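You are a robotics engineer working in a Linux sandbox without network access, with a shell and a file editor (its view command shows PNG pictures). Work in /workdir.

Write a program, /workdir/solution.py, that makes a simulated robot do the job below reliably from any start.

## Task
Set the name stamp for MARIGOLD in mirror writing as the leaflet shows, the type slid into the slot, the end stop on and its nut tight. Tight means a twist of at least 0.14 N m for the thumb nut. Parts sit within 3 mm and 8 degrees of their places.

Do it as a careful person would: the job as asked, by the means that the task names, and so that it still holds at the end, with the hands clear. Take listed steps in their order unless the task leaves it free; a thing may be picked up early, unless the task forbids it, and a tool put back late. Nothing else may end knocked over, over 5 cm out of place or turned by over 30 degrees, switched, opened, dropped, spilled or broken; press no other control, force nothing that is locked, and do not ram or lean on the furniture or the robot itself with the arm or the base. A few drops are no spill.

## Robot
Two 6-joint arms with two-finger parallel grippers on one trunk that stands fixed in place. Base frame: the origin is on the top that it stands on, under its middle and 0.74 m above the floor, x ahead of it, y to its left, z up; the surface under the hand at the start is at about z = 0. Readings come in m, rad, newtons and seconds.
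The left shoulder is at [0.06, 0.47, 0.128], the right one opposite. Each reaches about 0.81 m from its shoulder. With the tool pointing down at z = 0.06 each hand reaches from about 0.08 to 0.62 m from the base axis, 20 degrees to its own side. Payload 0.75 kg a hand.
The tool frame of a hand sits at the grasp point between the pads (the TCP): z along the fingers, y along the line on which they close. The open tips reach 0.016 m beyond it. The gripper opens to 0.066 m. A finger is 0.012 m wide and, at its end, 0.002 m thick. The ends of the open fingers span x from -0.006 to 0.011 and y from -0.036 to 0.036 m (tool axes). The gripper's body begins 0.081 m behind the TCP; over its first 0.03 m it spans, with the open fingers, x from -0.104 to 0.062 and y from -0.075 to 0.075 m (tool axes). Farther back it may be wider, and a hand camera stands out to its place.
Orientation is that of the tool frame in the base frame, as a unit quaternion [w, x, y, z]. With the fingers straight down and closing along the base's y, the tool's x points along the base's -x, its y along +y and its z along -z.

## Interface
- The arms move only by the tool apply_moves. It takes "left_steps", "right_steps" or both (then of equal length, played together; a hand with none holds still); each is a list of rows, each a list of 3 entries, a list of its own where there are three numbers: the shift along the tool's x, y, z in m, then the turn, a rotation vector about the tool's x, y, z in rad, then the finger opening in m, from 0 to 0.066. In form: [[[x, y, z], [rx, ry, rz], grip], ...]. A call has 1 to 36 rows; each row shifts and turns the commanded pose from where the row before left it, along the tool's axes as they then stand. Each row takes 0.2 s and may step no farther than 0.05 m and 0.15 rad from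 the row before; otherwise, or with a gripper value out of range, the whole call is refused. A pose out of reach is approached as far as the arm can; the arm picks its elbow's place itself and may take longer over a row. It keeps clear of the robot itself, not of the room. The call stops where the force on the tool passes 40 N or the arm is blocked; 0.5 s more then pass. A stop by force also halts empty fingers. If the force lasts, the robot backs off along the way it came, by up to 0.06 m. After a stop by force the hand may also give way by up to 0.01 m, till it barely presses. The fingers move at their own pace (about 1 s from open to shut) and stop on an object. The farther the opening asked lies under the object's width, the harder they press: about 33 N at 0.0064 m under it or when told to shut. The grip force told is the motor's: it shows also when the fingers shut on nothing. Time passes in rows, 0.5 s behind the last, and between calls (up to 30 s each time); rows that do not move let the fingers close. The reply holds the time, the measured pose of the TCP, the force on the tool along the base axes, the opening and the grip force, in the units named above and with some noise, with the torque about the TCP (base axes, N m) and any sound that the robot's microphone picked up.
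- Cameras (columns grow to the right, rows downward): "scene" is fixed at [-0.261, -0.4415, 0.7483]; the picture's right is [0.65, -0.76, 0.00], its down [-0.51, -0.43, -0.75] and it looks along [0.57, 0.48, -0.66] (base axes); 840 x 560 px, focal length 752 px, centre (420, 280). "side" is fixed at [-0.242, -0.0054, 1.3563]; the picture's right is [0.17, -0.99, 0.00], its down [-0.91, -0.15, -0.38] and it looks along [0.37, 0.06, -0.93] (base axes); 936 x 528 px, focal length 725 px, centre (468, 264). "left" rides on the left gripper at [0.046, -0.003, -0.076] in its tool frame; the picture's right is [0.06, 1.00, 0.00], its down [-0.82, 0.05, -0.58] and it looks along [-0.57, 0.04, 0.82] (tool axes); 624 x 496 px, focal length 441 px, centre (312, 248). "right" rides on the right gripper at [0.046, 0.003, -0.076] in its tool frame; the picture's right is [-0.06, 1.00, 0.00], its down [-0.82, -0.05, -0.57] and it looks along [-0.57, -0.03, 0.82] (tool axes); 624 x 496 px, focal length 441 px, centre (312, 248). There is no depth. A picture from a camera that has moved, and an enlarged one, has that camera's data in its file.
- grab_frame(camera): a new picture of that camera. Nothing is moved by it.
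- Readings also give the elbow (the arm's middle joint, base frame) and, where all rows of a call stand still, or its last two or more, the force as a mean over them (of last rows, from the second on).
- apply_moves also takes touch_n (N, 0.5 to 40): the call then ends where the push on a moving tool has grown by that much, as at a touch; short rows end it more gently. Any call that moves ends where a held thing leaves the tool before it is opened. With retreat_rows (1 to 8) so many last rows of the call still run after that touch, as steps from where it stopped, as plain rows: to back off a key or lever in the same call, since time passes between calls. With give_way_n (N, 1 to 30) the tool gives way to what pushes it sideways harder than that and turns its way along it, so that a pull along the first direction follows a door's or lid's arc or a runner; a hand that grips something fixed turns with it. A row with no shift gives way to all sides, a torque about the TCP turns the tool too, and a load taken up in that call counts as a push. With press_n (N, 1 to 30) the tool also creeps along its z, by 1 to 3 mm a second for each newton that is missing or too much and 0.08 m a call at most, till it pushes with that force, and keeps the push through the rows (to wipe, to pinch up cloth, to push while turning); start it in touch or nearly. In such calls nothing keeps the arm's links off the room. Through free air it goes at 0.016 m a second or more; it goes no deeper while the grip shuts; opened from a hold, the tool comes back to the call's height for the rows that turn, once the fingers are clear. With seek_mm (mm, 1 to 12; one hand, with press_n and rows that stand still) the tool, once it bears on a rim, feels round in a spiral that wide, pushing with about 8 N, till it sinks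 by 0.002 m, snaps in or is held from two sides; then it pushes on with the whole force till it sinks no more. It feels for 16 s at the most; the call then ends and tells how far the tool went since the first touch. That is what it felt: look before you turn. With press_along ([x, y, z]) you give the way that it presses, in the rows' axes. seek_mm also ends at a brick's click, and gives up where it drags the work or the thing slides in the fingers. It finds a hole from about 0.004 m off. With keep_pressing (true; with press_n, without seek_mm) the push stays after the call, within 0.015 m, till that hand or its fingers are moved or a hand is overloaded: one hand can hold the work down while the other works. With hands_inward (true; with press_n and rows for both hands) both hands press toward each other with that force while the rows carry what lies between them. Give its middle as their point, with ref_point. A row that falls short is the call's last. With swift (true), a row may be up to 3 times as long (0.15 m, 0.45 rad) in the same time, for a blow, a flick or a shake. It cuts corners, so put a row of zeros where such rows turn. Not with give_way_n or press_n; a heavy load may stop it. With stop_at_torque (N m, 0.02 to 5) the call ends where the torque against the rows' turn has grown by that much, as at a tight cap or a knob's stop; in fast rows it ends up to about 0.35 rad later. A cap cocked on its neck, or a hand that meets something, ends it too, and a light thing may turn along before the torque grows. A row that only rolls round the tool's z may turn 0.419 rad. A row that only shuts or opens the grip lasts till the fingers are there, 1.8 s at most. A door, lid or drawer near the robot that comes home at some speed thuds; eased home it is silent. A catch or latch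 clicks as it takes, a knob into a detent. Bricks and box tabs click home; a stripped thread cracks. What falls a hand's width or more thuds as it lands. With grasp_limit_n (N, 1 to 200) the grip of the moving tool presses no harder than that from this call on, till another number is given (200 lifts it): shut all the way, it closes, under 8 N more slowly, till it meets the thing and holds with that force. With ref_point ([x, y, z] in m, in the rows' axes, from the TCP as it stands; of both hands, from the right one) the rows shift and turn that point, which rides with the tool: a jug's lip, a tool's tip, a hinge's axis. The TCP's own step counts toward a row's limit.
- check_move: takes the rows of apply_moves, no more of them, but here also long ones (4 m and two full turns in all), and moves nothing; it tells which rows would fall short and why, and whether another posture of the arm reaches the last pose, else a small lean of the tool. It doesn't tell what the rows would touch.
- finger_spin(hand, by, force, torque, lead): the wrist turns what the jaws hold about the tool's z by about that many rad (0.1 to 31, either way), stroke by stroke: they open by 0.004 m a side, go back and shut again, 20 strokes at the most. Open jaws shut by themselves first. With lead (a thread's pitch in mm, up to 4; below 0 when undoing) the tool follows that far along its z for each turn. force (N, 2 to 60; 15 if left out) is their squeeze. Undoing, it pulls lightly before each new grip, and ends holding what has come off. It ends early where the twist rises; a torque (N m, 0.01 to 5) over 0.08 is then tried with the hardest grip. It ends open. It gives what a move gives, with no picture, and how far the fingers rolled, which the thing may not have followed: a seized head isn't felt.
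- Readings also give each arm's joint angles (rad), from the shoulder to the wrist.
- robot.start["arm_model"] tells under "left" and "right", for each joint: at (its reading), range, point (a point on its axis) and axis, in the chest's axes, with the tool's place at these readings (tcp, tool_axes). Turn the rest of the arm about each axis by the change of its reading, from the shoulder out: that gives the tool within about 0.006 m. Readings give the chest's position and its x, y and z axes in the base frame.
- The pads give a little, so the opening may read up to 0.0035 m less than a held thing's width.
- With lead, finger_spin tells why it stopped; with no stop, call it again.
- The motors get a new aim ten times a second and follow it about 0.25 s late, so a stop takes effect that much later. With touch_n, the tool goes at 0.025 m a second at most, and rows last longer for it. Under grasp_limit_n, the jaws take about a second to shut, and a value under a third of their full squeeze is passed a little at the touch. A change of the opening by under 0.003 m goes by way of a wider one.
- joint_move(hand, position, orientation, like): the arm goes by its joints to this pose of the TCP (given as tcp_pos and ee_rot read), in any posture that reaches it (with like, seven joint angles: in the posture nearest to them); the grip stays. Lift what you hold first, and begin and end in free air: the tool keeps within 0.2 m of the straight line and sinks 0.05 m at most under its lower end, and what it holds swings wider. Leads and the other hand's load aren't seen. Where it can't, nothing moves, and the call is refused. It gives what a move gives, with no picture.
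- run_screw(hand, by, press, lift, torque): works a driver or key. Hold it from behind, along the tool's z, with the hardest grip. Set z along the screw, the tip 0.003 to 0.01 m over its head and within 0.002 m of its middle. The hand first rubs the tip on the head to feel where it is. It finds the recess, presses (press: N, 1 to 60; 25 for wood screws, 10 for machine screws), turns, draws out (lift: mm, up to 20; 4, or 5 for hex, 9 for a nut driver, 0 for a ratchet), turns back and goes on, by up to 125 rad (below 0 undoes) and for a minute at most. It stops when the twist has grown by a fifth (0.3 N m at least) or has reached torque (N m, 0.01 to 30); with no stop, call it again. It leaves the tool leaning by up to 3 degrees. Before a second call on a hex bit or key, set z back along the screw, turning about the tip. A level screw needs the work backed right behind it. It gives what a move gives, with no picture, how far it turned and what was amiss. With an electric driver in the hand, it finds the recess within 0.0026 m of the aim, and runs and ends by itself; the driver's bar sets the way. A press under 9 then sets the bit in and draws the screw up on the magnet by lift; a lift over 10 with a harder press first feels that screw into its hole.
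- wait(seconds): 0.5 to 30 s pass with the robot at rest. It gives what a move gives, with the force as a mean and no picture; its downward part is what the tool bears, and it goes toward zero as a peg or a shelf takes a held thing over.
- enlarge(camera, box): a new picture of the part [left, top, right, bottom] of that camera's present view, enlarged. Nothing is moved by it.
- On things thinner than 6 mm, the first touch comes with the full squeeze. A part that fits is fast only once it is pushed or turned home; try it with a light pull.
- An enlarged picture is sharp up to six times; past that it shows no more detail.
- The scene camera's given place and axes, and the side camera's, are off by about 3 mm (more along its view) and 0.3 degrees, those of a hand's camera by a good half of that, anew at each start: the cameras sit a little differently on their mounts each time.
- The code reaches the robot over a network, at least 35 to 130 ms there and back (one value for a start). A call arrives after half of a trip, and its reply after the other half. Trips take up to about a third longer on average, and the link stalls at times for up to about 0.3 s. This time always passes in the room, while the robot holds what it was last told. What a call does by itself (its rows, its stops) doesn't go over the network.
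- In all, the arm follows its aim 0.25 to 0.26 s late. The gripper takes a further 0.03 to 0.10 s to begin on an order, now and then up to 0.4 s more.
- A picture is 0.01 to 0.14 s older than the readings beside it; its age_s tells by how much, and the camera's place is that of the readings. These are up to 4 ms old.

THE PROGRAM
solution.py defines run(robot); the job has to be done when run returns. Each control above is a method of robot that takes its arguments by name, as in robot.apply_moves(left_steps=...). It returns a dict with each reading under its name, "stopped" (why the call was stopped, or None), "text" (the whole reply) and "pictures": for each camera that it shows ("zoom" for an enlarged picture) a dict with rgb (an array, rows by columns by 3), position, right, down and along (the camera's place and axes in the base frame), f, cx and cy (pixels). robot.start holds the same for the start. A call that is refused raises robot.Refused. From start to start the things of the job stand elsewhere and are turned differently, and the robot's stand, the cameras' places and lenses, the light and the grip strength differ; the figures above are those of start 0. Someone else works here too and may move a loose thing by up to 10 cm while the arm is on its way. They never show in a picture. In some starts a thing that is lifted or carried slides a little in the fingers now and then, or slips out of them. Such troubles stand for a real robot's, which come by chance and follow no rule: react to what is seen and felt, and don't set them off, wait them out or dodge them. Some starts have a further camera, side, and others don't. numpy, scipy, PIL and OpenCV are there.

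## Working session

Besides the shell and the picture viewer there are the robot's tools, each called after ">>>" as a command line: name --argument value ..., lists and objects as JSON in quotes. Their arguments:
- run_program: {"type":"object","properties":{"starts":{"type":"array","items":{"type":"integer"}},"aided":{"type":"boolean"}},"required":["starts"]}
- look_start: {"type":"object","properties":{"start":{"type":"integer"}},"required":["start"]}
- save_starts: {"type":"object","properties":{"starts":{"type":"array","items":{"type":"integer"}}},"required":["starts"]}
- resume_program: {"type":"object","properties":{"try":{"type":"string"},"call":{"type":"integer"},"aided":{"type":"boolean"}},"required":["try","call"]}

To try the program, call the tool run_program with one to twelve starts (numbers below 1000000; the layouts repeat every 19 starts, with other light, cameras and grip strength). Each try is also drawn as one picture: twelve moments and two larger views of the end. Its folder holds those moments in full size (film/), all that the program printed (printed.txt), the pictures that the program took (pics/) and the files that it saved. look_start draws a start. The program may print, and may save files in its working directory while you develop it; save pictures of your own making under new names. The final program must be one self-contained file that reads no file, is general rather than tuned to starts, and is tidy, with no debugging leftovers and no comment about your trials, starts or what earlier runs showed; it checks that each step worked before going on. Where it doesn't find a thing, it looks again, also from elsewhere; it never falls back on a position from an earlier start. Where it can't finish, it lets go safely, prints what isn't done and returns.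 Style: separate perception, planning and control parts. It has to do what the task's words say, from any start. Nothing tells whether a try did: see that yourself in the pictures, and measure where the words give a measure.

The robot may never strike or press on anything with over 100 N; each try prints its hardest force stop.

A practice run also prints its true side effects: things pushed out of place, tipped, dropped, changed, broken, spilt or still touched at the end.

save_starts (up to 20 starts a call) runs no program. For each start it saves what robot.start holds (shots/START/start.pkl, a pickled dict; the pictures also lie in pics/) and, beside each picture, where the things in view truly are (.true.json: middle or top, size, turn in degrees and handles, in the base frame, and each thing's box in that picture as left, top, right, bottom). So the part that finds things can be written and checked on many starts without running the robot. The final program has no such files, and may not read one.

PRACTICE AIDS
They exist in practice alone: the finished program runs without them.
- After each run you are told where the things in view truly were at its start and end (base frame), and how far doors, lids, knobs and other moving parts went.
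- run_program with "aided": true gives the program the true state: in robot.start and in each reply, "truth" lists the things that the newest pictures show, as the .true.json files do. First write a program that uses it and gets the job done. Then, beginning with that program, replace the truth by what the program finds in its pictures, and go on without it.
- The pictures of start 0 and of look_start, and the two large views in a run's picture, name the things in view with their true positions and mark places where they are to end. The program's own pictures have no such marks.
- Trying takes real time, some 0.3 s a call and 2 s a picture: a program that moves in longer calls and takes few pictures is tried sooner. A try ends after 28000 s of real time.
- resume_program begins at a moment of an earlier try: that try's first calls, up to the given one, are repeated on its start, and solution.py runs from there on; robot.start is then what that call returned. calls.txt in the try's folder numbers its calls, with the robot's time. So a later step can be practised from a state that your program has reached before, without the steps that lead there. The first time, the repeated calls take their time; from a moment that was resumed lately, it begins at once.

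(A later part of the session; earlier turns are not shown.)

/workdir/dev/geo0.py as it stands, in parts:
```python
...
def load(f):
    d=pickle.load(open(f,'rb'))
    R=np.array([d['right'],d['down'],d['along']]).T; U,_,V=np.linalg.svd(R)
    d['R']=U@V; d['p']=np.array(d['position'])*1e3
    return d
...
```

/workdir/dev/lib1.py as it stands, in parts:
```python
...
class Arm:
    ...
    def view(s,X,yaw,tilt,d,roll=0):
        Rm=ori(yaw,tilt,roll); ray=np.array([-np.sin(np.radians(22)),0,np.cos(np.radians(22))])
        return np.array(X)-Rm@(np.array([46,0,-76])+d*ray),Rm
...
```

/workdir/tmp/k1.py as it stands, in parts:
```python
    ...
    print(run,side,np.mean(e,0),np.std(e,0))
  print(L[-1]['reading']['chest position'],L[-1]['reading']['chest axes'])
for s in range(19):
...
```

```bash
mkdir -p /workdir/src; cd /workdir; cat > src/a_parts.py <<'E'
"""Set the name stamp for MARIGOLD: slide the type into the holder, put on the end stop, tighten the nut.

The file has five parts: geometry and the shapes of the things, perception, the arm model,
planning, and control with the job itself. Lengths are in millimetres and angles in radians;
a pose is a 4 x 4 matrix in the base frame.
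"""
from collections import namedtuple
from functools import cached_property
from itertools import product

import cv2
import numpy as np
from scipy import ndimage
from scipy.spatial.transform import Rotation

# ======================================================================================
# Geometry and shapes
# ======================================================================================

DEG = np.pi / 180


def pose(position=(0, 0, 0), turn=(0, 0, 0)):
    matrix = np.eye(4)
    matrix[:3, :3] = cv2.Rodrigues(np.array(turn, float))[0]
    matrix[:3, 3] = position
    return matrix


def about_x(angle):
    return pose(turn=(angle, 0, 0))


def about_y(angle):
    return pose(turn=(0, angle, 0))


def about_z(angle):
    return pose(turn=(0, 0, angle))


def upright(x, y, yaw, z=0.0):
    return pose((x, y, z), (0, 0, yaw))


def inverse(matrix):
    result = np.eye(4)
    result[:3, :3] = matrix[:3, :3].T
    result[:3, 3] = -matrix[:3, 3] @ matrix[:3, :3]
    return result


def transform(matrix, points):
    return np.asarray(points, float) @ matrix[:3, :3].T + matrix[:3, 3]


def difference(a, b):
    """The shift and the rotation vector, in base axes, that take pose b to pose a."""
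    return np.r_[a[:3, 3] - b[:3, 3], Rotation.from_matrix(a[:3, :3] @ b[:3, :3].T).as_rotvec()]


def displaced(matrix, step):
    """The pose shifted by step[:3] and turned about its own origin by step[3:], in base axes."""
    result = pose(matrix[:3, 3] + step[:3], step[3:])
    result[:3, :3] = result[:3, :3] @ matrix[:3, :3]
    return result


def raised(matrix, height):
    return pose((0, 0, height)) @ matrix


def heading(matrix):
    return np.arctan2(matrix[1, 0], matrix[0, 0])


def wrapped(angle, period=2 * np.pi):
    return (angle + period / 2) % period - period / 2


def distance(a, b):
    return np.linalg.norm(np.subtract(a, b), axis=-1)


def chain(points):
    return list(zip(points, points[1:]))


def loop(points):
    return chain(list(points) + [points[0]])


def rectangle(x0, x1, y0, y1, z):
    return loop([(x0, y0, z), (x1, y0, z), (x1, y1, z), (x0, y1, z)])


def ring(radius_x, radius_y, count=20):
    return [(radius_x * np.cos(a), radius_y * np.sin(a)) for a in np.arange(count) * 2 * np.pi / count]


def circle(x, z, radius, count=20):
    return loop([(x + a, b, z) for a, b in ring(radius, radius, count)])


class Shape:
    """A rigid thing as the boxes that it fills and the edges that a camera sees of it."""

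    def __init__(self, name, boxes, edges, spacing=1.0, symmetry=2 * np.pi):
        self.name, self.symmetry = name, symmetry
        self.boxes = np.array([(np.minimum(a, b), np.maximum(a, b)) for a, b in boxes], float)
        self.low, self.high = self.boxes[:, 0].min(0), self.boxes[:, 1].max(0)
        self.middle, self.size = (self.low + self.high) / 2, self.high - self.low
        self.corners = np.array([corner for box in self.boxes for corner in product(*box.T)])
        points, tangents = [], []
        for start, end in np.array(edges, float):
            length = distance(start, end)
            count = max(1, int(length / spacing))
            points.append(start + np.outer((np.arange(count) + 0.5) / count, end - start))
            tangents.append(np.tile((end - start) / length, (count, 1)))
        self.points, self.tangents = np.vstack(points), np.vstack(tangents)

    def hides(self, points, eye, margin=-0.3):
        """Which points lie behind the shape as seen from the eye (all in its own frame)."""
        rays = eye - points
        rays[np.abs(rays) < 1e-9] = 1e-9
        a = (self.boxes[:, None, 0] - margin - points) / rays
        b = (self.boxes[:, None, 1] + margin - points) / rays
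        near, far = np.minimum(a, b).max(2), np.maximum(a, b).min(2)
        return ((near < far) & (far > 0) & (near < 1)).any(0)

    def gap(self, points):
        """Signed distance of points (in its own frame) from the shape."""
        out = np.maximum(self.boxes[:, None, 0] - points, points - self.boxes[:, None, 1])
        return (np.linalg.norm(np.maximum(out, 0), axis=2) + np.minimum(out.max(2), 0)).min(0)


# A piece of type stands on its origin; x runs along the slot and y toward the top of its letter.
FOOT, FOOT_TOP, BODY, LETTER_FACE, LETTER_TOP, BLANK_TOP, MAT = 12.8, 5.1, 8.8, 24.0, 26.0, 21.0, 0.8
# Width of each piece and the outline of its mirrored letter.
LETTERS = {
    "A": (18.0, [[(-1, 7.3), (-7.1, -7.3), (-4.3, -7.3), (-2.5, -3.3), (2.5, -3.3), (4.3, -7.3), (7.1, -7.3), (1, 7.3)],
                 [(0, 2.7), (1.3, -0.7), (-1.3, -0.7)]]),
    "D": (17.0, [[(6.6, 7.3), (0.8, 7.3), (-1.8, 7), (-4, 5.8), (-5.6, 4), (-6.6, 1), (-6.6, -1), (-5.6, -4), (-4, -5.8),
                  (-1.8, -7), (0.8, -7.3), (6.6, -7.3)],
                 [(3.7, 4.6), (0.7, 4.6), (-1.9, 3.8), (-3.6, 1.3), (-3.6, -1.3), (-1.9, -3.8), (0.7, -4.6), (3.7, -4.6)]]),
    "E": (15.2, [[(-5.2, 7.3), (-5.2, 4.6), (2, 4.6), (2, 1.3), (-5, 1.3), (-5, -1.3), (2, -1.3), (2, -4.6), (-5.6, -4.6),
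                  (-5.6, -7.3), (5.7, -7.3), (5.7, 7.3)]]),
    "G": (17.3, [[(-6.3, 6), (-6.3, 3.1), (-2.9, 4.4), (0.6, 4.3), (3, 2.6), (3.9, -0.2), (3.5, -2.1), (1.9, -3.9),
                  (-1.4, -4.7), (-3.7, -4.3), (-3.7, -2.4), (-1.2, -2.4), (-1.2, 0.3), (-6.7, 0.3), (-6.7, -6.1), (-2.6, -7.3),
                  (1.3, -7.1), (3.6, -6.1), (5.5, -4.4), (6.8, -1.4), (6.8, 1), (5.6, 4), (3.8, 5.8), (1.5, 6.9), (-2, 7.2)]]),
    "I": (11.0, [[(-1.5, 7.3), (-1.5, -7.3), (1.5, -7.3), (1.5, 7.3)]]),
    "L": (14.3, [[(5.3, 7.3), (2, 7.3), (2, -4.6), (-5.3, -4.6), (-5.3, -7.3), (5.3, -7.3)]]),
    "M": (21.0, [[(8.6, 7.3), (5.4, 7.3), (0, 2), (-5.4, 7.3), (-8.6, 7.3), (-8.6, -7.3), (-5, -7.3), (-5, 2.3), (0, -2.4),
                  (5, 2.3), (5, -7.3), (8.6, -7.3)]]),
    "N": (18.6, [[(7.4, 7.3), (4.9, 7.3), (-4.4, -2.4), (-4.4, 7.3), (-7.4, 7.3), (-7.4, -7.3), (-4.9, -7.3), (4.4, 2.4),
                  (4.4, -7.3), (7.4, -7.3)]]),
    "O": (19.1, [ring(7.7, 7.4), ring(4.7, 4.6)]),
    "R": (15.8, [[(6.1, 7.3), (0.5, 7.2), (-2, 5.7), (-2.8, 4.4), (-2.9, 2.1), (-1.1, -0.5), (-6, -7.3), (-2.6, -7.3),
                  (0.2, -3.2), (2.4, -1.4), (3.2, -1.4), (3.2, -7.3), (6.1, -7.3)],
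                 [(0.7, 4.5), (3.2, 4.6), (3.2, 1.2), (1.2, 1.3), (0, 2.2), (0, 3.4)]]),
}

# The holder lies on its origin; x runs along the slot toward the open end.
SLOT_END, LIPS_START, SLOT_FLOOR, WALL_TOP, LIPS_TOP, STUD, STUD_TOP = -110.3, 46.4, 20.0, 25.2, 28.6, 103.1, 32.0
# The end stop lies on its origin; x runs from its block to its hole.
STOP_HOLE, STOP_PLATE, STOP_BLOCK, STOP_TOP = 19.4, 4.0, -19.3, 18.3
NUT_RADIUS, NUT_TOP = 9.9, 13.0


def type_shape(name, width, top, outlines=(), symmetry=2 * np.pi):
    w = width / 2 - 0.15
    edges = rectangle(-w, w, -BODY, BODY, top) + rectangle(-w, w, -FOOT, FOOT, MAT)
    for side in (1, -1):
        edges += rectangle(-w, w, side * BODY, side * FOOT, FOOT_TOP)
        for x in (w, -w):
            edges += [((x, side * BODY, FOOT_TOP), (x, side * BODY, top)), ((x, side * FOOT, MAT), (x, side * FOOT, FOOT_TOP))]
    for outline in outlines:
        edges += loop([(x, y, LETTER_TOP) for x, y in outline])
    boxes = [((-w, -FOOT, 0), (w, FOOT, FOOT_TOP)), ((-w, -BODY, 0), (w, BODY, top))]
    shape = Shape(name, boxes, edges, symmetry=symmetry)
    shape.width = width
    return shape


def stop_shape():
    edges = rectangle(-34, STOP_BLOCK, -FOOT, FOOT, STOP_TOP) + circle(STOP_HOLE, STOP_PLATE, 3.8, 16)
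    edges += [((-34, -FOOT, MAT), (-34, FOOT, MAT)), ((STOP_BLOCK, -FOOT, STOP_PLATE), (STOP_BLOCK, FOOT, STOP_PLATE))]
    edges += [((34, -10, z), (34, 10, z)) for z in (MAT, STOP_PLATE)]
    for y in (FOOT, -FOOT):
        edges += chain([(31, y, MAT), (-34, y, MAT), (-34, y, STOP_TOP)])
        edges += chain([(31, y, STOP_PLATE), (STOP_BLOCK, y, STOP_PLATE), (STOP_BLOCK, y, STOP_TOP)])
    boxes = [((-34, -FOOT, 0), (34, FOOT, STOP_PLATE)), ((-34, -FOOT, 0), (STOP_BLOCK, FOOT, STOP_TOP))]
    return Shape("end stop", boxes, edges, 1.5)


def nut_shape():
    boxes = [((-x, -y, 0), (x, y, NUT_TOP)) for x, y in ((9.4, 2.6), (8.4, 4.9), (6.9, 6.9), (4.9, 8.4), (2.6, 9.4))]
    return Shape("thumb nut", boxes, circle(0, NUT_TOP, NUT_RADIUS, 48) + circle(0, MAT, 9.6, 40), symmetry=DEG)


def holder_shape():
    length, width, wood, steel_x, steel_y, trough, lip = 134.9, 39.9, 17.7, 118.0, 22.0, 13.5, 9.5
    edges = rectangle(-length, length, -width, width, wood) + rectangle(-length, length, -width, width, MAT)
    edges += circle(STUD, STUD_TOP - 0.3, 2.05, 12)
    edges += [((x, -y, z), (x, y, z)) for x, y, z in ((steel_x, trough, SLOT_FLOOR), (-steel_x, steel_y, LIPS_TOP),
                                                    (SLOT_END, steel_y, LIPS_TOP), (SLOT_END, lip, SLOT_FLOOR))]
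    boxes = [((-length, -width, 0), (length, width, wood)), ((-steel_x, -steel_y, 0), (steel_x, steel_y, SLOT_FLOOR)),
             ((-steel_x, -steel_y, 0), (SLOT_END, steel_y, LIPS_TOP)), ((-156.5, -11.5, 0), (156.5, 11.5, 3.3)),
             ((STUD - 2.2, -2.2, 0), (STUD + 2.2, 2.2, STUD_TOP - 0.3))]
    for s in (1, -1):
        edges += rectangle(LIPS_START, steel_x, s * steel_y, s * (trough + 1.5), WALL_TOP)
        edges += [((LIPS_START, s * trough, z), (steel_x, s * trough, z)) for z in (WALL_TOP - 1.5, SLOT_FLOOR)]
        edges += chain([(x, s * y, LIPS_TOP) for x, y in ((-steel_x, steel_y), (LIPS_START, steel_y), (LIPS_START, lip + 3.4),
                                                        (LIPS_START - 4.9, lip), (SLOT_END, lip))])
        edges += chain([(s * length, 11.5, 3.3), (s * 156.5, 11.5, 3.3), (s * 156.5, -11.5, 3.3), (s * length, -11.5, 3.3)])
        edges += [((s * length, y, wood), (s * 119, y, wood)) for y in (22.45, -22.45)]
        boxes += [((-steel_x, s * trough, 0), (steel_x, s * steel_y, WALL_TOP - 1.5)),
                  ((-steel_x, s * (trough + 1.5), 0), (steel_x, s * steel_y, WALL_TOP)),
                  ((-steel_x, s * lip, WALL_TOP), (LIPS_START - 4.9, s * steel_y, LIPS_TOP)),
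                  ((-steel_x, s * (lip + 3.4), WALL_TOP), (LIPS_START, s * steel_y, LIPS_TOP))]
    return Shape("holder", boxes, edges, 2.0)


TYPE = {letter: type_shape("letter " + letter, width, LETTER_FACE, outlines, np.pi if letter in "INO" else 2 * np.pi)
        for letter, (width, outlines) in LETTERS.items()}
BLANK, STOP, NUT, HOLDER = type_shape("blank", 12.0, BLANK_TOP, symmetry=np.pi), stop_shape(), nut_shape(), holder_shape()
# From the closed end on, as the leaflet shows it: the name runs backward between two blanks.
ROW = [BLANK] + [TYPE[letter] for letter in reversed("MARIGOLD")] + [BLANK]

E
cat > src/b_perception.py <<'E'

# ======================================================================================
# Perception
# ======================================================================================

Fit = namedtuple("Fit", "shape pose score seen information")
DIRECTIONS = 12
ON_TABLE = np.array([10, 10, 0.3, 0.1 * DEG, 0.1 * DEG, 15 * DEG])


class Picture:
    """One picture, the pose of its camera (x right, y down, z along) and what blocks its view."""

    def __init__(self, data, camera=None):
        self.rgb, self.focal = np.asarray(data["rgb"]), data["f"]
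        self.centre = np.array([data["cx"], data["cy"]]) - 0.5
        self.size = np.array(self.rgb.shape[1::-1])
        self.camera = self.stated_camera(data) if camera is None else camera
        self.open = np.ones(self.rgb.shape[:2], np.uint8)
        self._edge_maps = {}

    @staticmethod
    def stated_camera(data):
        axes = Rotation.from_matrix(np.array([data["right"], data["down"], data["along"]]).T)
        return pose(1000 * np.array(data["position"]), axes.as_rotvec())

    @property
    def eye(self):
        return self.camera[:3, 3]

    def project(self, points):
        local = (points - self.eye) @ self.camera[:3, :3]
        return local[..., :2] / np.maximum(local[..., 2:], 1) * self.focal + self.centre

    def ray(self, pixels):
        flat = (np.asarray(pixels) - self.centre) / self.focal
        rays = np.concatenate([flat, np.ones_like(flat[..., :1])], -1) @ self.camera[:3, :3].T
        return rays / np.linalg.norm(rays, axis=-1, keepdims=True)

    def on_plane(self, pixel, height):
        ray = self.ray(pixel)
        return self.eye + ray * (height - self.eye[2]) / min(ray[2], -0.05)

    def resolution(self, points):
        """Pixels per millimetre at the points."""
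        return self.focal / np.maximum((points - self.eye) @ self.camera[:3, 2], 1)

    def paint(self, mask, corners, value, margin=0):
        """Fill the outline of a convex body into a mask."""
        pixels = np.clip(self.project(corners), -20000, 20000).round().astype(np.int32)
        hull = cv2.convexHull(pixels)
        cv2.fillConvexPoly(mask, hull, value)
        if margin:
            cv2.polylines(mask, [hull], True, value, 2 * margin)

    def erase(self, mask, shape, place, margin):
        for corners in transform(place, shape.corners).reshape(-1, 8, 3):
            self.paint(mask, corners, 0, margin)

    def shows(self, pixels, border=3):
        inside = ((pixels >= border) & (pixels < self.size - 1 - border)).all(-1)
        index = np.clip(pixels, 0, self.size - 1).astype(int)
        return inside & (self.open[index[..., 1], index[..., 0]] > 0)

    def rectify(self, image, grid):
        pixels = self.project(grid).astype(np.float32)
        return cv2.remap(image, pixels[..., 0], pixels[..., 1], cv2.INTER_LINEAR)

    @cached_property
    def tone(self):
        return cv2.GaussianBlur(np.log(self.rgb.astype(np.float32) + 25), (0, 0), 0.6)

    @cached_property
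    def colour(self):
        """Redness, blueness and lightness of each pixel on a log scale, relative to the green mat."""
        red, green, blue = cv2.split(np.log(cv2.GaussianBlur(self.rgb.astype(np.float32), (0, 0), 0.8) + 6))
        planes = np.dstack([red - green, blue - green, green])
        greenish = (planes[..., 0] + planes[..., 1] < -0.25) & (planes[..., 0] < 0.05) & (self.open > 0)
        return planes - (np.median(planes[greenish][::7], axis=0) if greenish.any() else np.float32([-0.3, -0.3, 4.9]))

    @cached_property
    def mat(self):
        red, blue, light = cv2.split(self.colour)
        return ((np.hypot(red, 0.8 * blue) < 0.15) & (light > -1.3)).astype(np.uint8)

    @cached_property
    def brass(self):
        red, blue, _ = cv2.split(self.colour)
        return ((red - blue > 0.4) & (blue < 0.05) & (red > 0.1)).astype(np.uint8)

    def edge_maps(self, shrink):
        """For each of twelve directions, how much like an edge across it each pixel of the shrunk picture is."""
        if shrink not in self._edge_maps:
            small = cv2.resize(self.tone, None, fx=1 / shrink, fy=1 / shrink, interpolation=cv2.INTER_AREA)
            gx, gy = cv2.Sobel(small, cv2.CV_32F, 1, 0) / 8, cv2.Sobel(small, cv2.CV_32F, 0, 1) / 8
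            xx, xy, yy = (gx * gx).sum(2), (gx * gy).sum(2), (gy * gy).sum(2)
            total = xx + yy + 1e-9
            strength = np.sqrt(total) / (np.sqrt(total) + 0.05)
            strength *= cv2.resize(self.open, small.shape[1::-1], interpolation=cv2.INTER_NEAREST)
            maps = []
            for angle in np.arange(DIRECTIONS) * np.pi / DIRECTIONS:
                c, s = float(np.cos(angle)), float(np.sin(angle))
                share = np.square(np.square((c * c * xx + 2 * c * s * xy + s * s * yy) / total))
                maps.append(cv2.GaussianBlur(share * strength, (0, 0), 0.8))
            self._edge_maps[shrink] = np.array(maps)
        return self._edge_maps[shrink]


def visible_edges(picture, shape, place, others=(), stride=1):
    """Edge points of a placed shape that nothing hides: in space, in the picture, and their normals there."""
    local, tangents = shape.points[::stride], shape.tangents[::stride]
    free = ~shape.hides(local, transform(inverse(place), picture.eye))
    points = transform(place, local)
    for other in others:
        back = inverse(other.pose)
        free &= ~other.shape.hides(transform(back, points), transform(back, picture.eye), other.margin)
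    points = points[free]
    pixels = picture.project(points)
    along = picture.project(points + 0.1 * tangents[free] @ place[:3, :3].T) - pixels
    along /= np.linalg.norm(along, axis=1, keepdims=True) + 1e-12
    return points, pixels, along[:, ::-1] * (1, -1)


def search(picture, shape, guesses, reach, grain, others=(), keep=3):
    """Slide each guessed pose over the picture by up to reach (mm) and return those that lie best on its edges."""
    scale = picture.resolution(transform(guesses[0], shape.middle))
    shrink = int(np.clip(round(scale * grain), 1, 4))
    span = int(np.ceil(reach * scale / shrink))
    maps = picture.edge_maps(shrink)
    found = []
    for guess in guesses:
        points, pixels, normals = visible_edges(picture, shape, guess, others, 1 + len(shape.points) // 250)
        cells = np.round((pixels + 0.5) / shrink - 0.5).astype(int)
        near = ((cells > -span) & (cells < np.array(maps.shape[:0:-1]) + span)).all(1)
        if near.sum() < 10:
            continue
        cells, normals = cells[near], normals[near]
        low, high = cells.min(0) - span, cells.max(0) + span + 1
        part = maps[:, max(low[1], 0):high[1], max(low[0], 0):high[0]]
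        before = np.maximum(-low, 0)
        after = high - low - before - part.shape[:0:-1]
        part = np.pad(part, ((0, 0), (before[1], after[1]), (before[0], after[0])))
        windows = np.lib.stride_tricks.sliding_window_view(part, (2 * span + 1, 2 * span + 1), (1, 2))
        bins = np.round(np.arctan2(normals[:, 1], normals[:, 0]) / np.pi * DIRECTIONS).astype(int) % DIRECTIONS
        cells -= low + span
        votes = windows[bins, cells[:, 1], cells[:, 0]].sum(0) / len(points)
        row, column = np.unravel_index(votes.argmax(), votes.shape)
        middle = np.clip(pixels[near], 0, picture.size).mean(0)
        swing = np.cross(picture.ray(middle), picture.ray(middle + shrink * np.array([column - span, row - span])))
        found.append((votes.max(), pose(picture.eye, swing) @ pose(-picture.eye) @ guess, guess))
    found.sort(key=lambda entry: -entry[0])
    return [(start, guess) for _, start, guess in found[:keep]]


def edge_offsets(picture, pixels, normals, blur):
    """How far along its normal each point is from an edge in the picture, and how sure that is."""
    steps = np.arange(-np.ceil(2.5 * blur) - 2, np.ceil(2.5 * blur) + 2.5)
    profile = 0
    for side in (-1.5, 0, 1.5):
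        probes = (pixels + side * normals[:, ::-1] * (1, -1))[:, None] + steps[:, None] * normals[:, None]
        probes = probes.astype(np.float32)
        profile = profile + cv2.remap(picture.tone, probes[..., 0], probes[..., 1], cv2.INTER_LINEAR,
                                      borderMode=cv2.BORDER_REPLICATE)
    slope = np.linalg.norm(profile[:, 2:] - profile[:, :-2], axis=2) / 3
    left, middle, right = slope[:, :-2], slope[:, 1:-1], slope[:, 2:]
    peak = (middle > left) & (middle >= right)
    offsets = steps[2:-2] + np.where(peak, 0.5 * (left - right) / np.where(peak, left - 2 * middle + right, 1), 0)
    weights = peak * middle ** 2 / (middle ** 2 + 0.08 ** 2) * np.exp(-0.5 * (offsets / blur) ** 2)
    total = weights.sum(1)
    return (weights * offsets).sum(1) / (total + 1e-9), np.minimum(total, 1)


def refine(picture, shape, start, expected, spread, others=(), blurs=(4, 3, 2.5, 2, 1.5, 1.5, 1.2, 1.2, 1.2)):
    """Pull a pose onto the picture's edges, while it is held near the expected pose within the given spread."""
    place, prior = start, np.diag(1 / np.square(spread))
    for blur in blurs:
        points, pixels, normals = visible_edges(picture, shape, place, others)
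        shown = picture.shows(pixels)
        if shown.sum() < 12:
            return Fit(shape, place, 0.0, 0.0, np.zeros((6, 6)))
        points, pixels, normals = points[shown], pixels[shown], normals[shown]
        offsets, weights = edge_offsets(picture, pixels, normals, blur)
        inward = -(normals * (pixels - picture.centre)).sum(1) / picture.focal
        pull = np.c_[normals, inward] @ picture.camera[:3, :3].T * picture.resolution(points)[:, None]
        jacobian = np.c_[pull, np.cross(points - place[:3, 3], pull)]
        weighted = jacobian.T * weights / 4
        information = weighted @ jacobian
        step = np.linalg.solve(information + prior, 1.4 * weighted @ offsets + prior @ difference(expected, place))
        place = displaced(place, step)
    return Fit(shape, place, weights.mean(), shown.mean(), information)


def locate(picture, shape, guesses, reach, spread, others=(), grain=0.7, keep=3):
    """The best fit of a shape within reach of the guessed poses."""
    fits = [refine(picture, shape, start, guess, spread, others)
            for start, guess in search(picture, shape, guesses, reach, grain, others, keep)]
    return max(fits, key=lambda fit: fit.score * fit.seen ** 0.3, default=Fit(shape, guesses[0], 0.0, 0.0, np.zeros((6, 6))))


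def turned(place, angles):
    return [displaced(place, np.array([0, 0, 0, 0, 0, angle])) for angle in angles]


def plane_grid(low, high, step, height):
    x, y = np.meshgrid(np.arange(low[0], high[0], step), np.arange(low[1], high[1], step), indexing="ij")
    return np.dstack([x, y, np.full_like(x, height, float)])


class LetterReader:
    """Tells the letters and their turn by correlating the picture, seen from straight above, with their faces."""

    HALF, STEP = 13, 6 * DEG

    def __init__(self):
        self.entries, faces, masks = [], [], []
        side = 2 * self.HALF + 1
        for letter, (width, outlines) in LETTERS.items():
            for yaw in np.arange(0, TYPE[letter].symmetry - 1e-6, self.STEP):
                spin = about_z(yaw)[:2, :2]
                frame = [(x * (width / 2 - 0.7), y * (BODY - 0.3)) for x, y in ((1, 1), (1, -1), (-1, -1), (-1, 1))]
                layers = []
                for polygons in (outlines, [frame]):
                    fine = np.zeros((4 * side, 4 * side), np.uint8)
                    cv2.fillPoly(fine, [np.int32(((np.array(p) @ spin.T)[:, ::-1] * 4 + 2 * side - 0.5) * 16 + 0.5)
                                        for p in polygons], 255, shift=4)
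                    layers.append(cv2.resize(fine, (side, side), interpolation=cv2.INTER_AREA).astype(np.float32))
                mask = (layers[1] > 127).ravel()
                face = cv2.GaussianBlur(layers[0], (0, 0), 0.6).ravel()
                face = (face - face[mask].mean()) * mask
                self.entries.append((letter, yaw))
                faces.append(face / np.linalg.norm(face))
                masks.append(mask)
        self.faces, self.masks = np.float32(faces).T, np.float32(masks).T

    def read(self, picture, region):
        """Likely letters in a region of the picture, as (likeness, shape, pose), the best first."""
        rows, columns = np.nonzero(region)
        spots = np.array([picture.on_plane(pixel, LETTER_TOP)
                          for pixel in cv2.convexHull(np.c_[columns, rows].astype(np.int32))[:, 0]])
        low, high = spots.min(0)[:2] - self.HALF, spots.max(0)[:2] + self.HALF + 1
        if (high - low).max() > 250:
            return []
        grid = plane_grid(low, high, 1.0, LETTER_TOP)
        light = picture.rgb[..., :2].mean(2, dtype=np.float32)
        light = cv2.GaussianBlur(light, (0, 0), max(0.3, 0.35 * picture.resolution(spots[0])))
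        inner = np.s_[self.HALF:-self.HALF, self.HALF:-self.HALF]
        inside = picture.rectify(region, grid)[inner] > 0
        if not inside.any():
            return []
        patches = np.lib.stride_tricks.sliding_window_view(picture.rectify(light, grid), (2 * self.HALF + 1,) * 2)
        patches = patches[inside].reshape(inside.sum(), -1)
        count = self.masks.sum(0)
        spread = np.square(patches) @ self.masks - np.square(patches @ self.masks) / count
        likeness = patches @ self.faces / np.sqrt(np.maximum(spread, 0) + 60 * count)
        spots, best, values = grid[inner][inside], likeness.argmax(1), likeness.max(1)
        found = []
        while values.max() > 0.7:
            index = values.argmax()
            letter, yaw = self.entries[best[index]]
            found.append((values[index], TYPE[letter], upright(*spots[index, :2], yaw)))
            values[distance(spots, spots[index]) < 3] = 0
        return found


def blobs(mask, smallest):
    count, labels, stats, centres = cv2.connectedComponentsWithStats(mask)
    return [((labels == k).astype(np.uint8), centres[k]) for k in range(1, count) if stats[k, cv2.CC_STAT_AREA] >= smallest]


def disc(radius):
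    return cv2.getStructuringElement(cv2.MORPH_ELLIPSE, (2 * max(1, int(radius)) + 1,) * 2)


def find_things(picture, reader, known, on_floor):
    """Fits of the loose things that stand in a picture, and the places of blobs that fit no standing thing."""
    rest = (1 - picture.mat) * picture.open
    for thing in known:
        picture.erase(rest, thing.shape, thing.pose, 3)
    coarse = np.stack(np.meshgrid(np.arange(2, picture.size[0], 4), np.arange(2, picture.size[1], 4)), -1)
    rays = picture.ray(coarse)
    spots = picture.eye + rays * (LETTER_TOP - picture.eye[2]) / np.minimum(rays[..., 2:], -0.05)
    usable = on_floor(spots) & (picture.resolution(spots) * np.sqrt(np.maximum(-rays[..., 2], 0)) > 0.85)
    rest *= cv2.resize(usable.astype(np.uint8), tuple(picture.size), interpolation=cv2.INTER_NEAREST)
    fits = []
    for region, centre in blobs(cv2.morphologyEx(rest, cv2.MORPH_CLOSE, disc(2)), 120):
        if (region & picture.brass).sum() < 25:
            continue
        for likeness, shape, guess in reader.read(picture, region)[:12]:
            if all(distance(guess[:2, 3], fit.pose[:2, 3]) > 13 for fit in fits):
                fit = refine(picture, shape, guess, guess, ON_TABLE, known, (2, 1.5, 1.5, 1.2, 1.2, 1.2))
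                if fit.score > 0.45 and fit.score + likeness > 1.35:
                    fits.append(fit)
    for fit in fits:
        picture.erase(rest, fit.shape, fit.pose, 2 + int(picture.resolution(fit.pose[:3, 3])))
    strays = []
    for region, centre in blobs(cv2.morphologyEx(rest, cv2.MORPH_OPEN, disc(1)), 80):
        spot = picture.on_plane(centre, 10)
        area = region.sum() / picture.resolution(spot) ** 2
        red, blue, light = np.median(picture.colour[region > 0], axis=0)
        if not 70 < area < 4000:
            continue
        if blue - red > 0.3 and area > 500:
            shapes = [STOP]
        elif picture.brass[region > 0].mean() < 0.3 and area < 1300:
            shapes = [BLANK, NUT] if light < -0.5 else [BLANK]
        else:
            shapes = []
        tried = [locate(picture, shape, turned(upright(*spot[:2], 0), np.arange(0, shape.symmetry - 1e-6, 9 * DEG)),
                        12 if shape is STOP else 9, ON_TABLE, known) for shape in shapes]
        best = max(tried, key=lambda fit: fit.score, default=None)
        if best and best.score > 0.5 and best.seen > 0.6:
            fits.append(best)
        elif area > 200:
            strays.append(spot)
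    return fits, strays


def find_holder(pictures):
    """Rough poses of the holder, the likeliest first: a wooden frame with mat all round it."""
    step, low, high = 4.0, (60, -420), (620, 420)
    grid = plane_grid(low, high, step, 14)
    wood, mat = 0, 0
    for picture in pictures:
        red, blue, _ = cv2.split(picture.colour)
        wood = wood + picture.rectify(np.float32((red > 0.45) & (np.abs(blue) < 0.45) & (picture.open > 0)), grid)
        mat = mat + picture.rectify(np.float32(picture.mat * picture.open), grid)
    offsets = plane_grid((-45 * step, -45 * step), (45.5 * step, 45.5 * step), step, 0)
    found = []
    for yaw in np.arange(-130, -49, 4) * DEG:
        x, y, _ = np.abs(transform(about_z(-yaw), offsets)).transpose(2, 0, 1)
        inside = (x < HOLDER.boxes[0, 1, 0]) & (y < HOLDER.high[1])
        frame = inside & ((x > 118) | (y > 22))
        around = (x < 160) & (y < 62) & ~inside
        score = (cv2.filter2D(wood, -1, np.float32(frame - 0.5 * around)) + cv2.filter2D(mat, -1, np.float32(0.3 * around - inside)))
        score[(np.abs(grid[..., 1]) > 260) | (grid[..., 0] < 160) | (grid[..., 0] > 480)] = -np.inf
        index = np.unravel_index(score.argmax(), score.shape)
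        found.append((score.max(), upright(*grid[index][:2], yaw)))
    return [place for _, place in sorted(found, key=lambda entry: -entry[0])]

E
cat > tmp/t10.py <<'E'
import sys,time,glob,pickle,json
for f in('a_parts','b_perception'): exec(open(f'src/{f}.py').read())
np.set_printoptions(precision=1,suppress=True,linewidth=200)
for s in range(19):
    st=pickle.load(open(f'shots/{s}/start.pkl','rb')); out=[]
    for cams in(['scene'],['side'],['scene','side']):
        P=[Picture(st['pictures'][c]) for c in cams]; t=time.time(); h=find_holder(P)[0]; out.append((h[:2,3],round(heading(h)/DEG)))
    T=[t['centre'] for t in json.load(open(f'shots/{s}/pics/000_side.true.json'))['things'] if 'holder' in t['name']]
    print(s,out,T,round(time.time()-t,2))
E
python3 tmp/t10.py
```

```text
0 [(array([336.,  20.]), -90), (array([336.,  20.]), -90), (array([336.,  20.]), -90)] [[0.335, 0.02, 0.021]] 0.43
1 [(array([300.,  72.]), -90), (array([284.,  68.]), -90), (array([292.,  68.]), -90)] [] 0.23
2 [(array([340.,  76.]), -90), (array([332.,  72.]), -90), (array([336.,  72.]), -90)] [[0.335, 0.07, 0.021]] 0.22
3 [(array([332.,  28.]), -90), (array([324.,  12.]), -86), (array([328.,  20.]), -86)] [[0.335, 0.02, 0.021]] 0.2
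4 [(array([332.,  68.]), -86), (array([336.,  72.]), -90), (array([332.,  72.]), -90)] [] 0.15
5 [(array([340., 128.]), -90), (array([332., 116.]), -90), (array([336., 120.]), -90)] [] 0.18
6 [(array([332.,  16.]), -90), (array([344.,  12.]), -94), (array([332.,  16.]), -90)] [[0.335, 0.02, 0.021]] 0.18
7 [(array([288.,  20.]), -86), (array([280.,  16.]), -90), (array([284.,  20.]), -90)] [[0.285, 0.02, 0.021]] 0.17
8 [(array([328.,  16.]), -90), (array([336.,   8.]), -90), (array([328.,  16.]), -90)] [[0.335, 0.02, 0.021]] 0.17
9 [(array([336.,  16.]), -86), (array([340.,  20.]), -90), (array([340.,  16.]), -90)] [] 0.17
10 [(array([340.,  20.]), -90), (array([336.,  24.]), -90), (array([340.,  20.]), -90)] [[0.335, 0.02, 0.021]] 0.17
11 [(array([284.,  68.]), -90), (array([288.,  64.]), -86), (array([284.,  68.]), -90)] [[0.285, 0.07, 0.021]] 0.17
12 [(array([344., -28.]), -90), (array([320., -40.]), -94), (array([340., -32.]), -90)] [[0.335, -0.03, 0.021]] 0.17
13 [(array([340., 116.]), -90), (array([336., 120.]), -90), (array([340., 116.]), -90)] [[0.335, 0.12, 0.021]] 0.15
14 [(array([352., 120.]), -86), (array([328., 120.]), -90), (array([336., 120.]), -90)] [] 0.15
15 [(array([340.,  20.]), -94), (array([336.,  20.]), -90), (array([340.,  20.]), -90)] [[0.335, 0.02, 0.021]] 0.18
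16 [(array([340., -28.]), -86), (array([340., -32.]), -90), (array([340., -28.]), -90)] [[0.335, -0.03, 0.021]] 0.18
17 [(array([340.,  20.]), -90), (array([324.,   8.]), -90), (array([340.,  20.]), -90)] [[0.335, 0.02, 0.021]] 0.18
18 [(array([340.,  24.]), -90), (array([332.,  16.]), -86), (array([336.,  24.]), -90)] [[0.335, 0.02, 0.021]] 0.18
```

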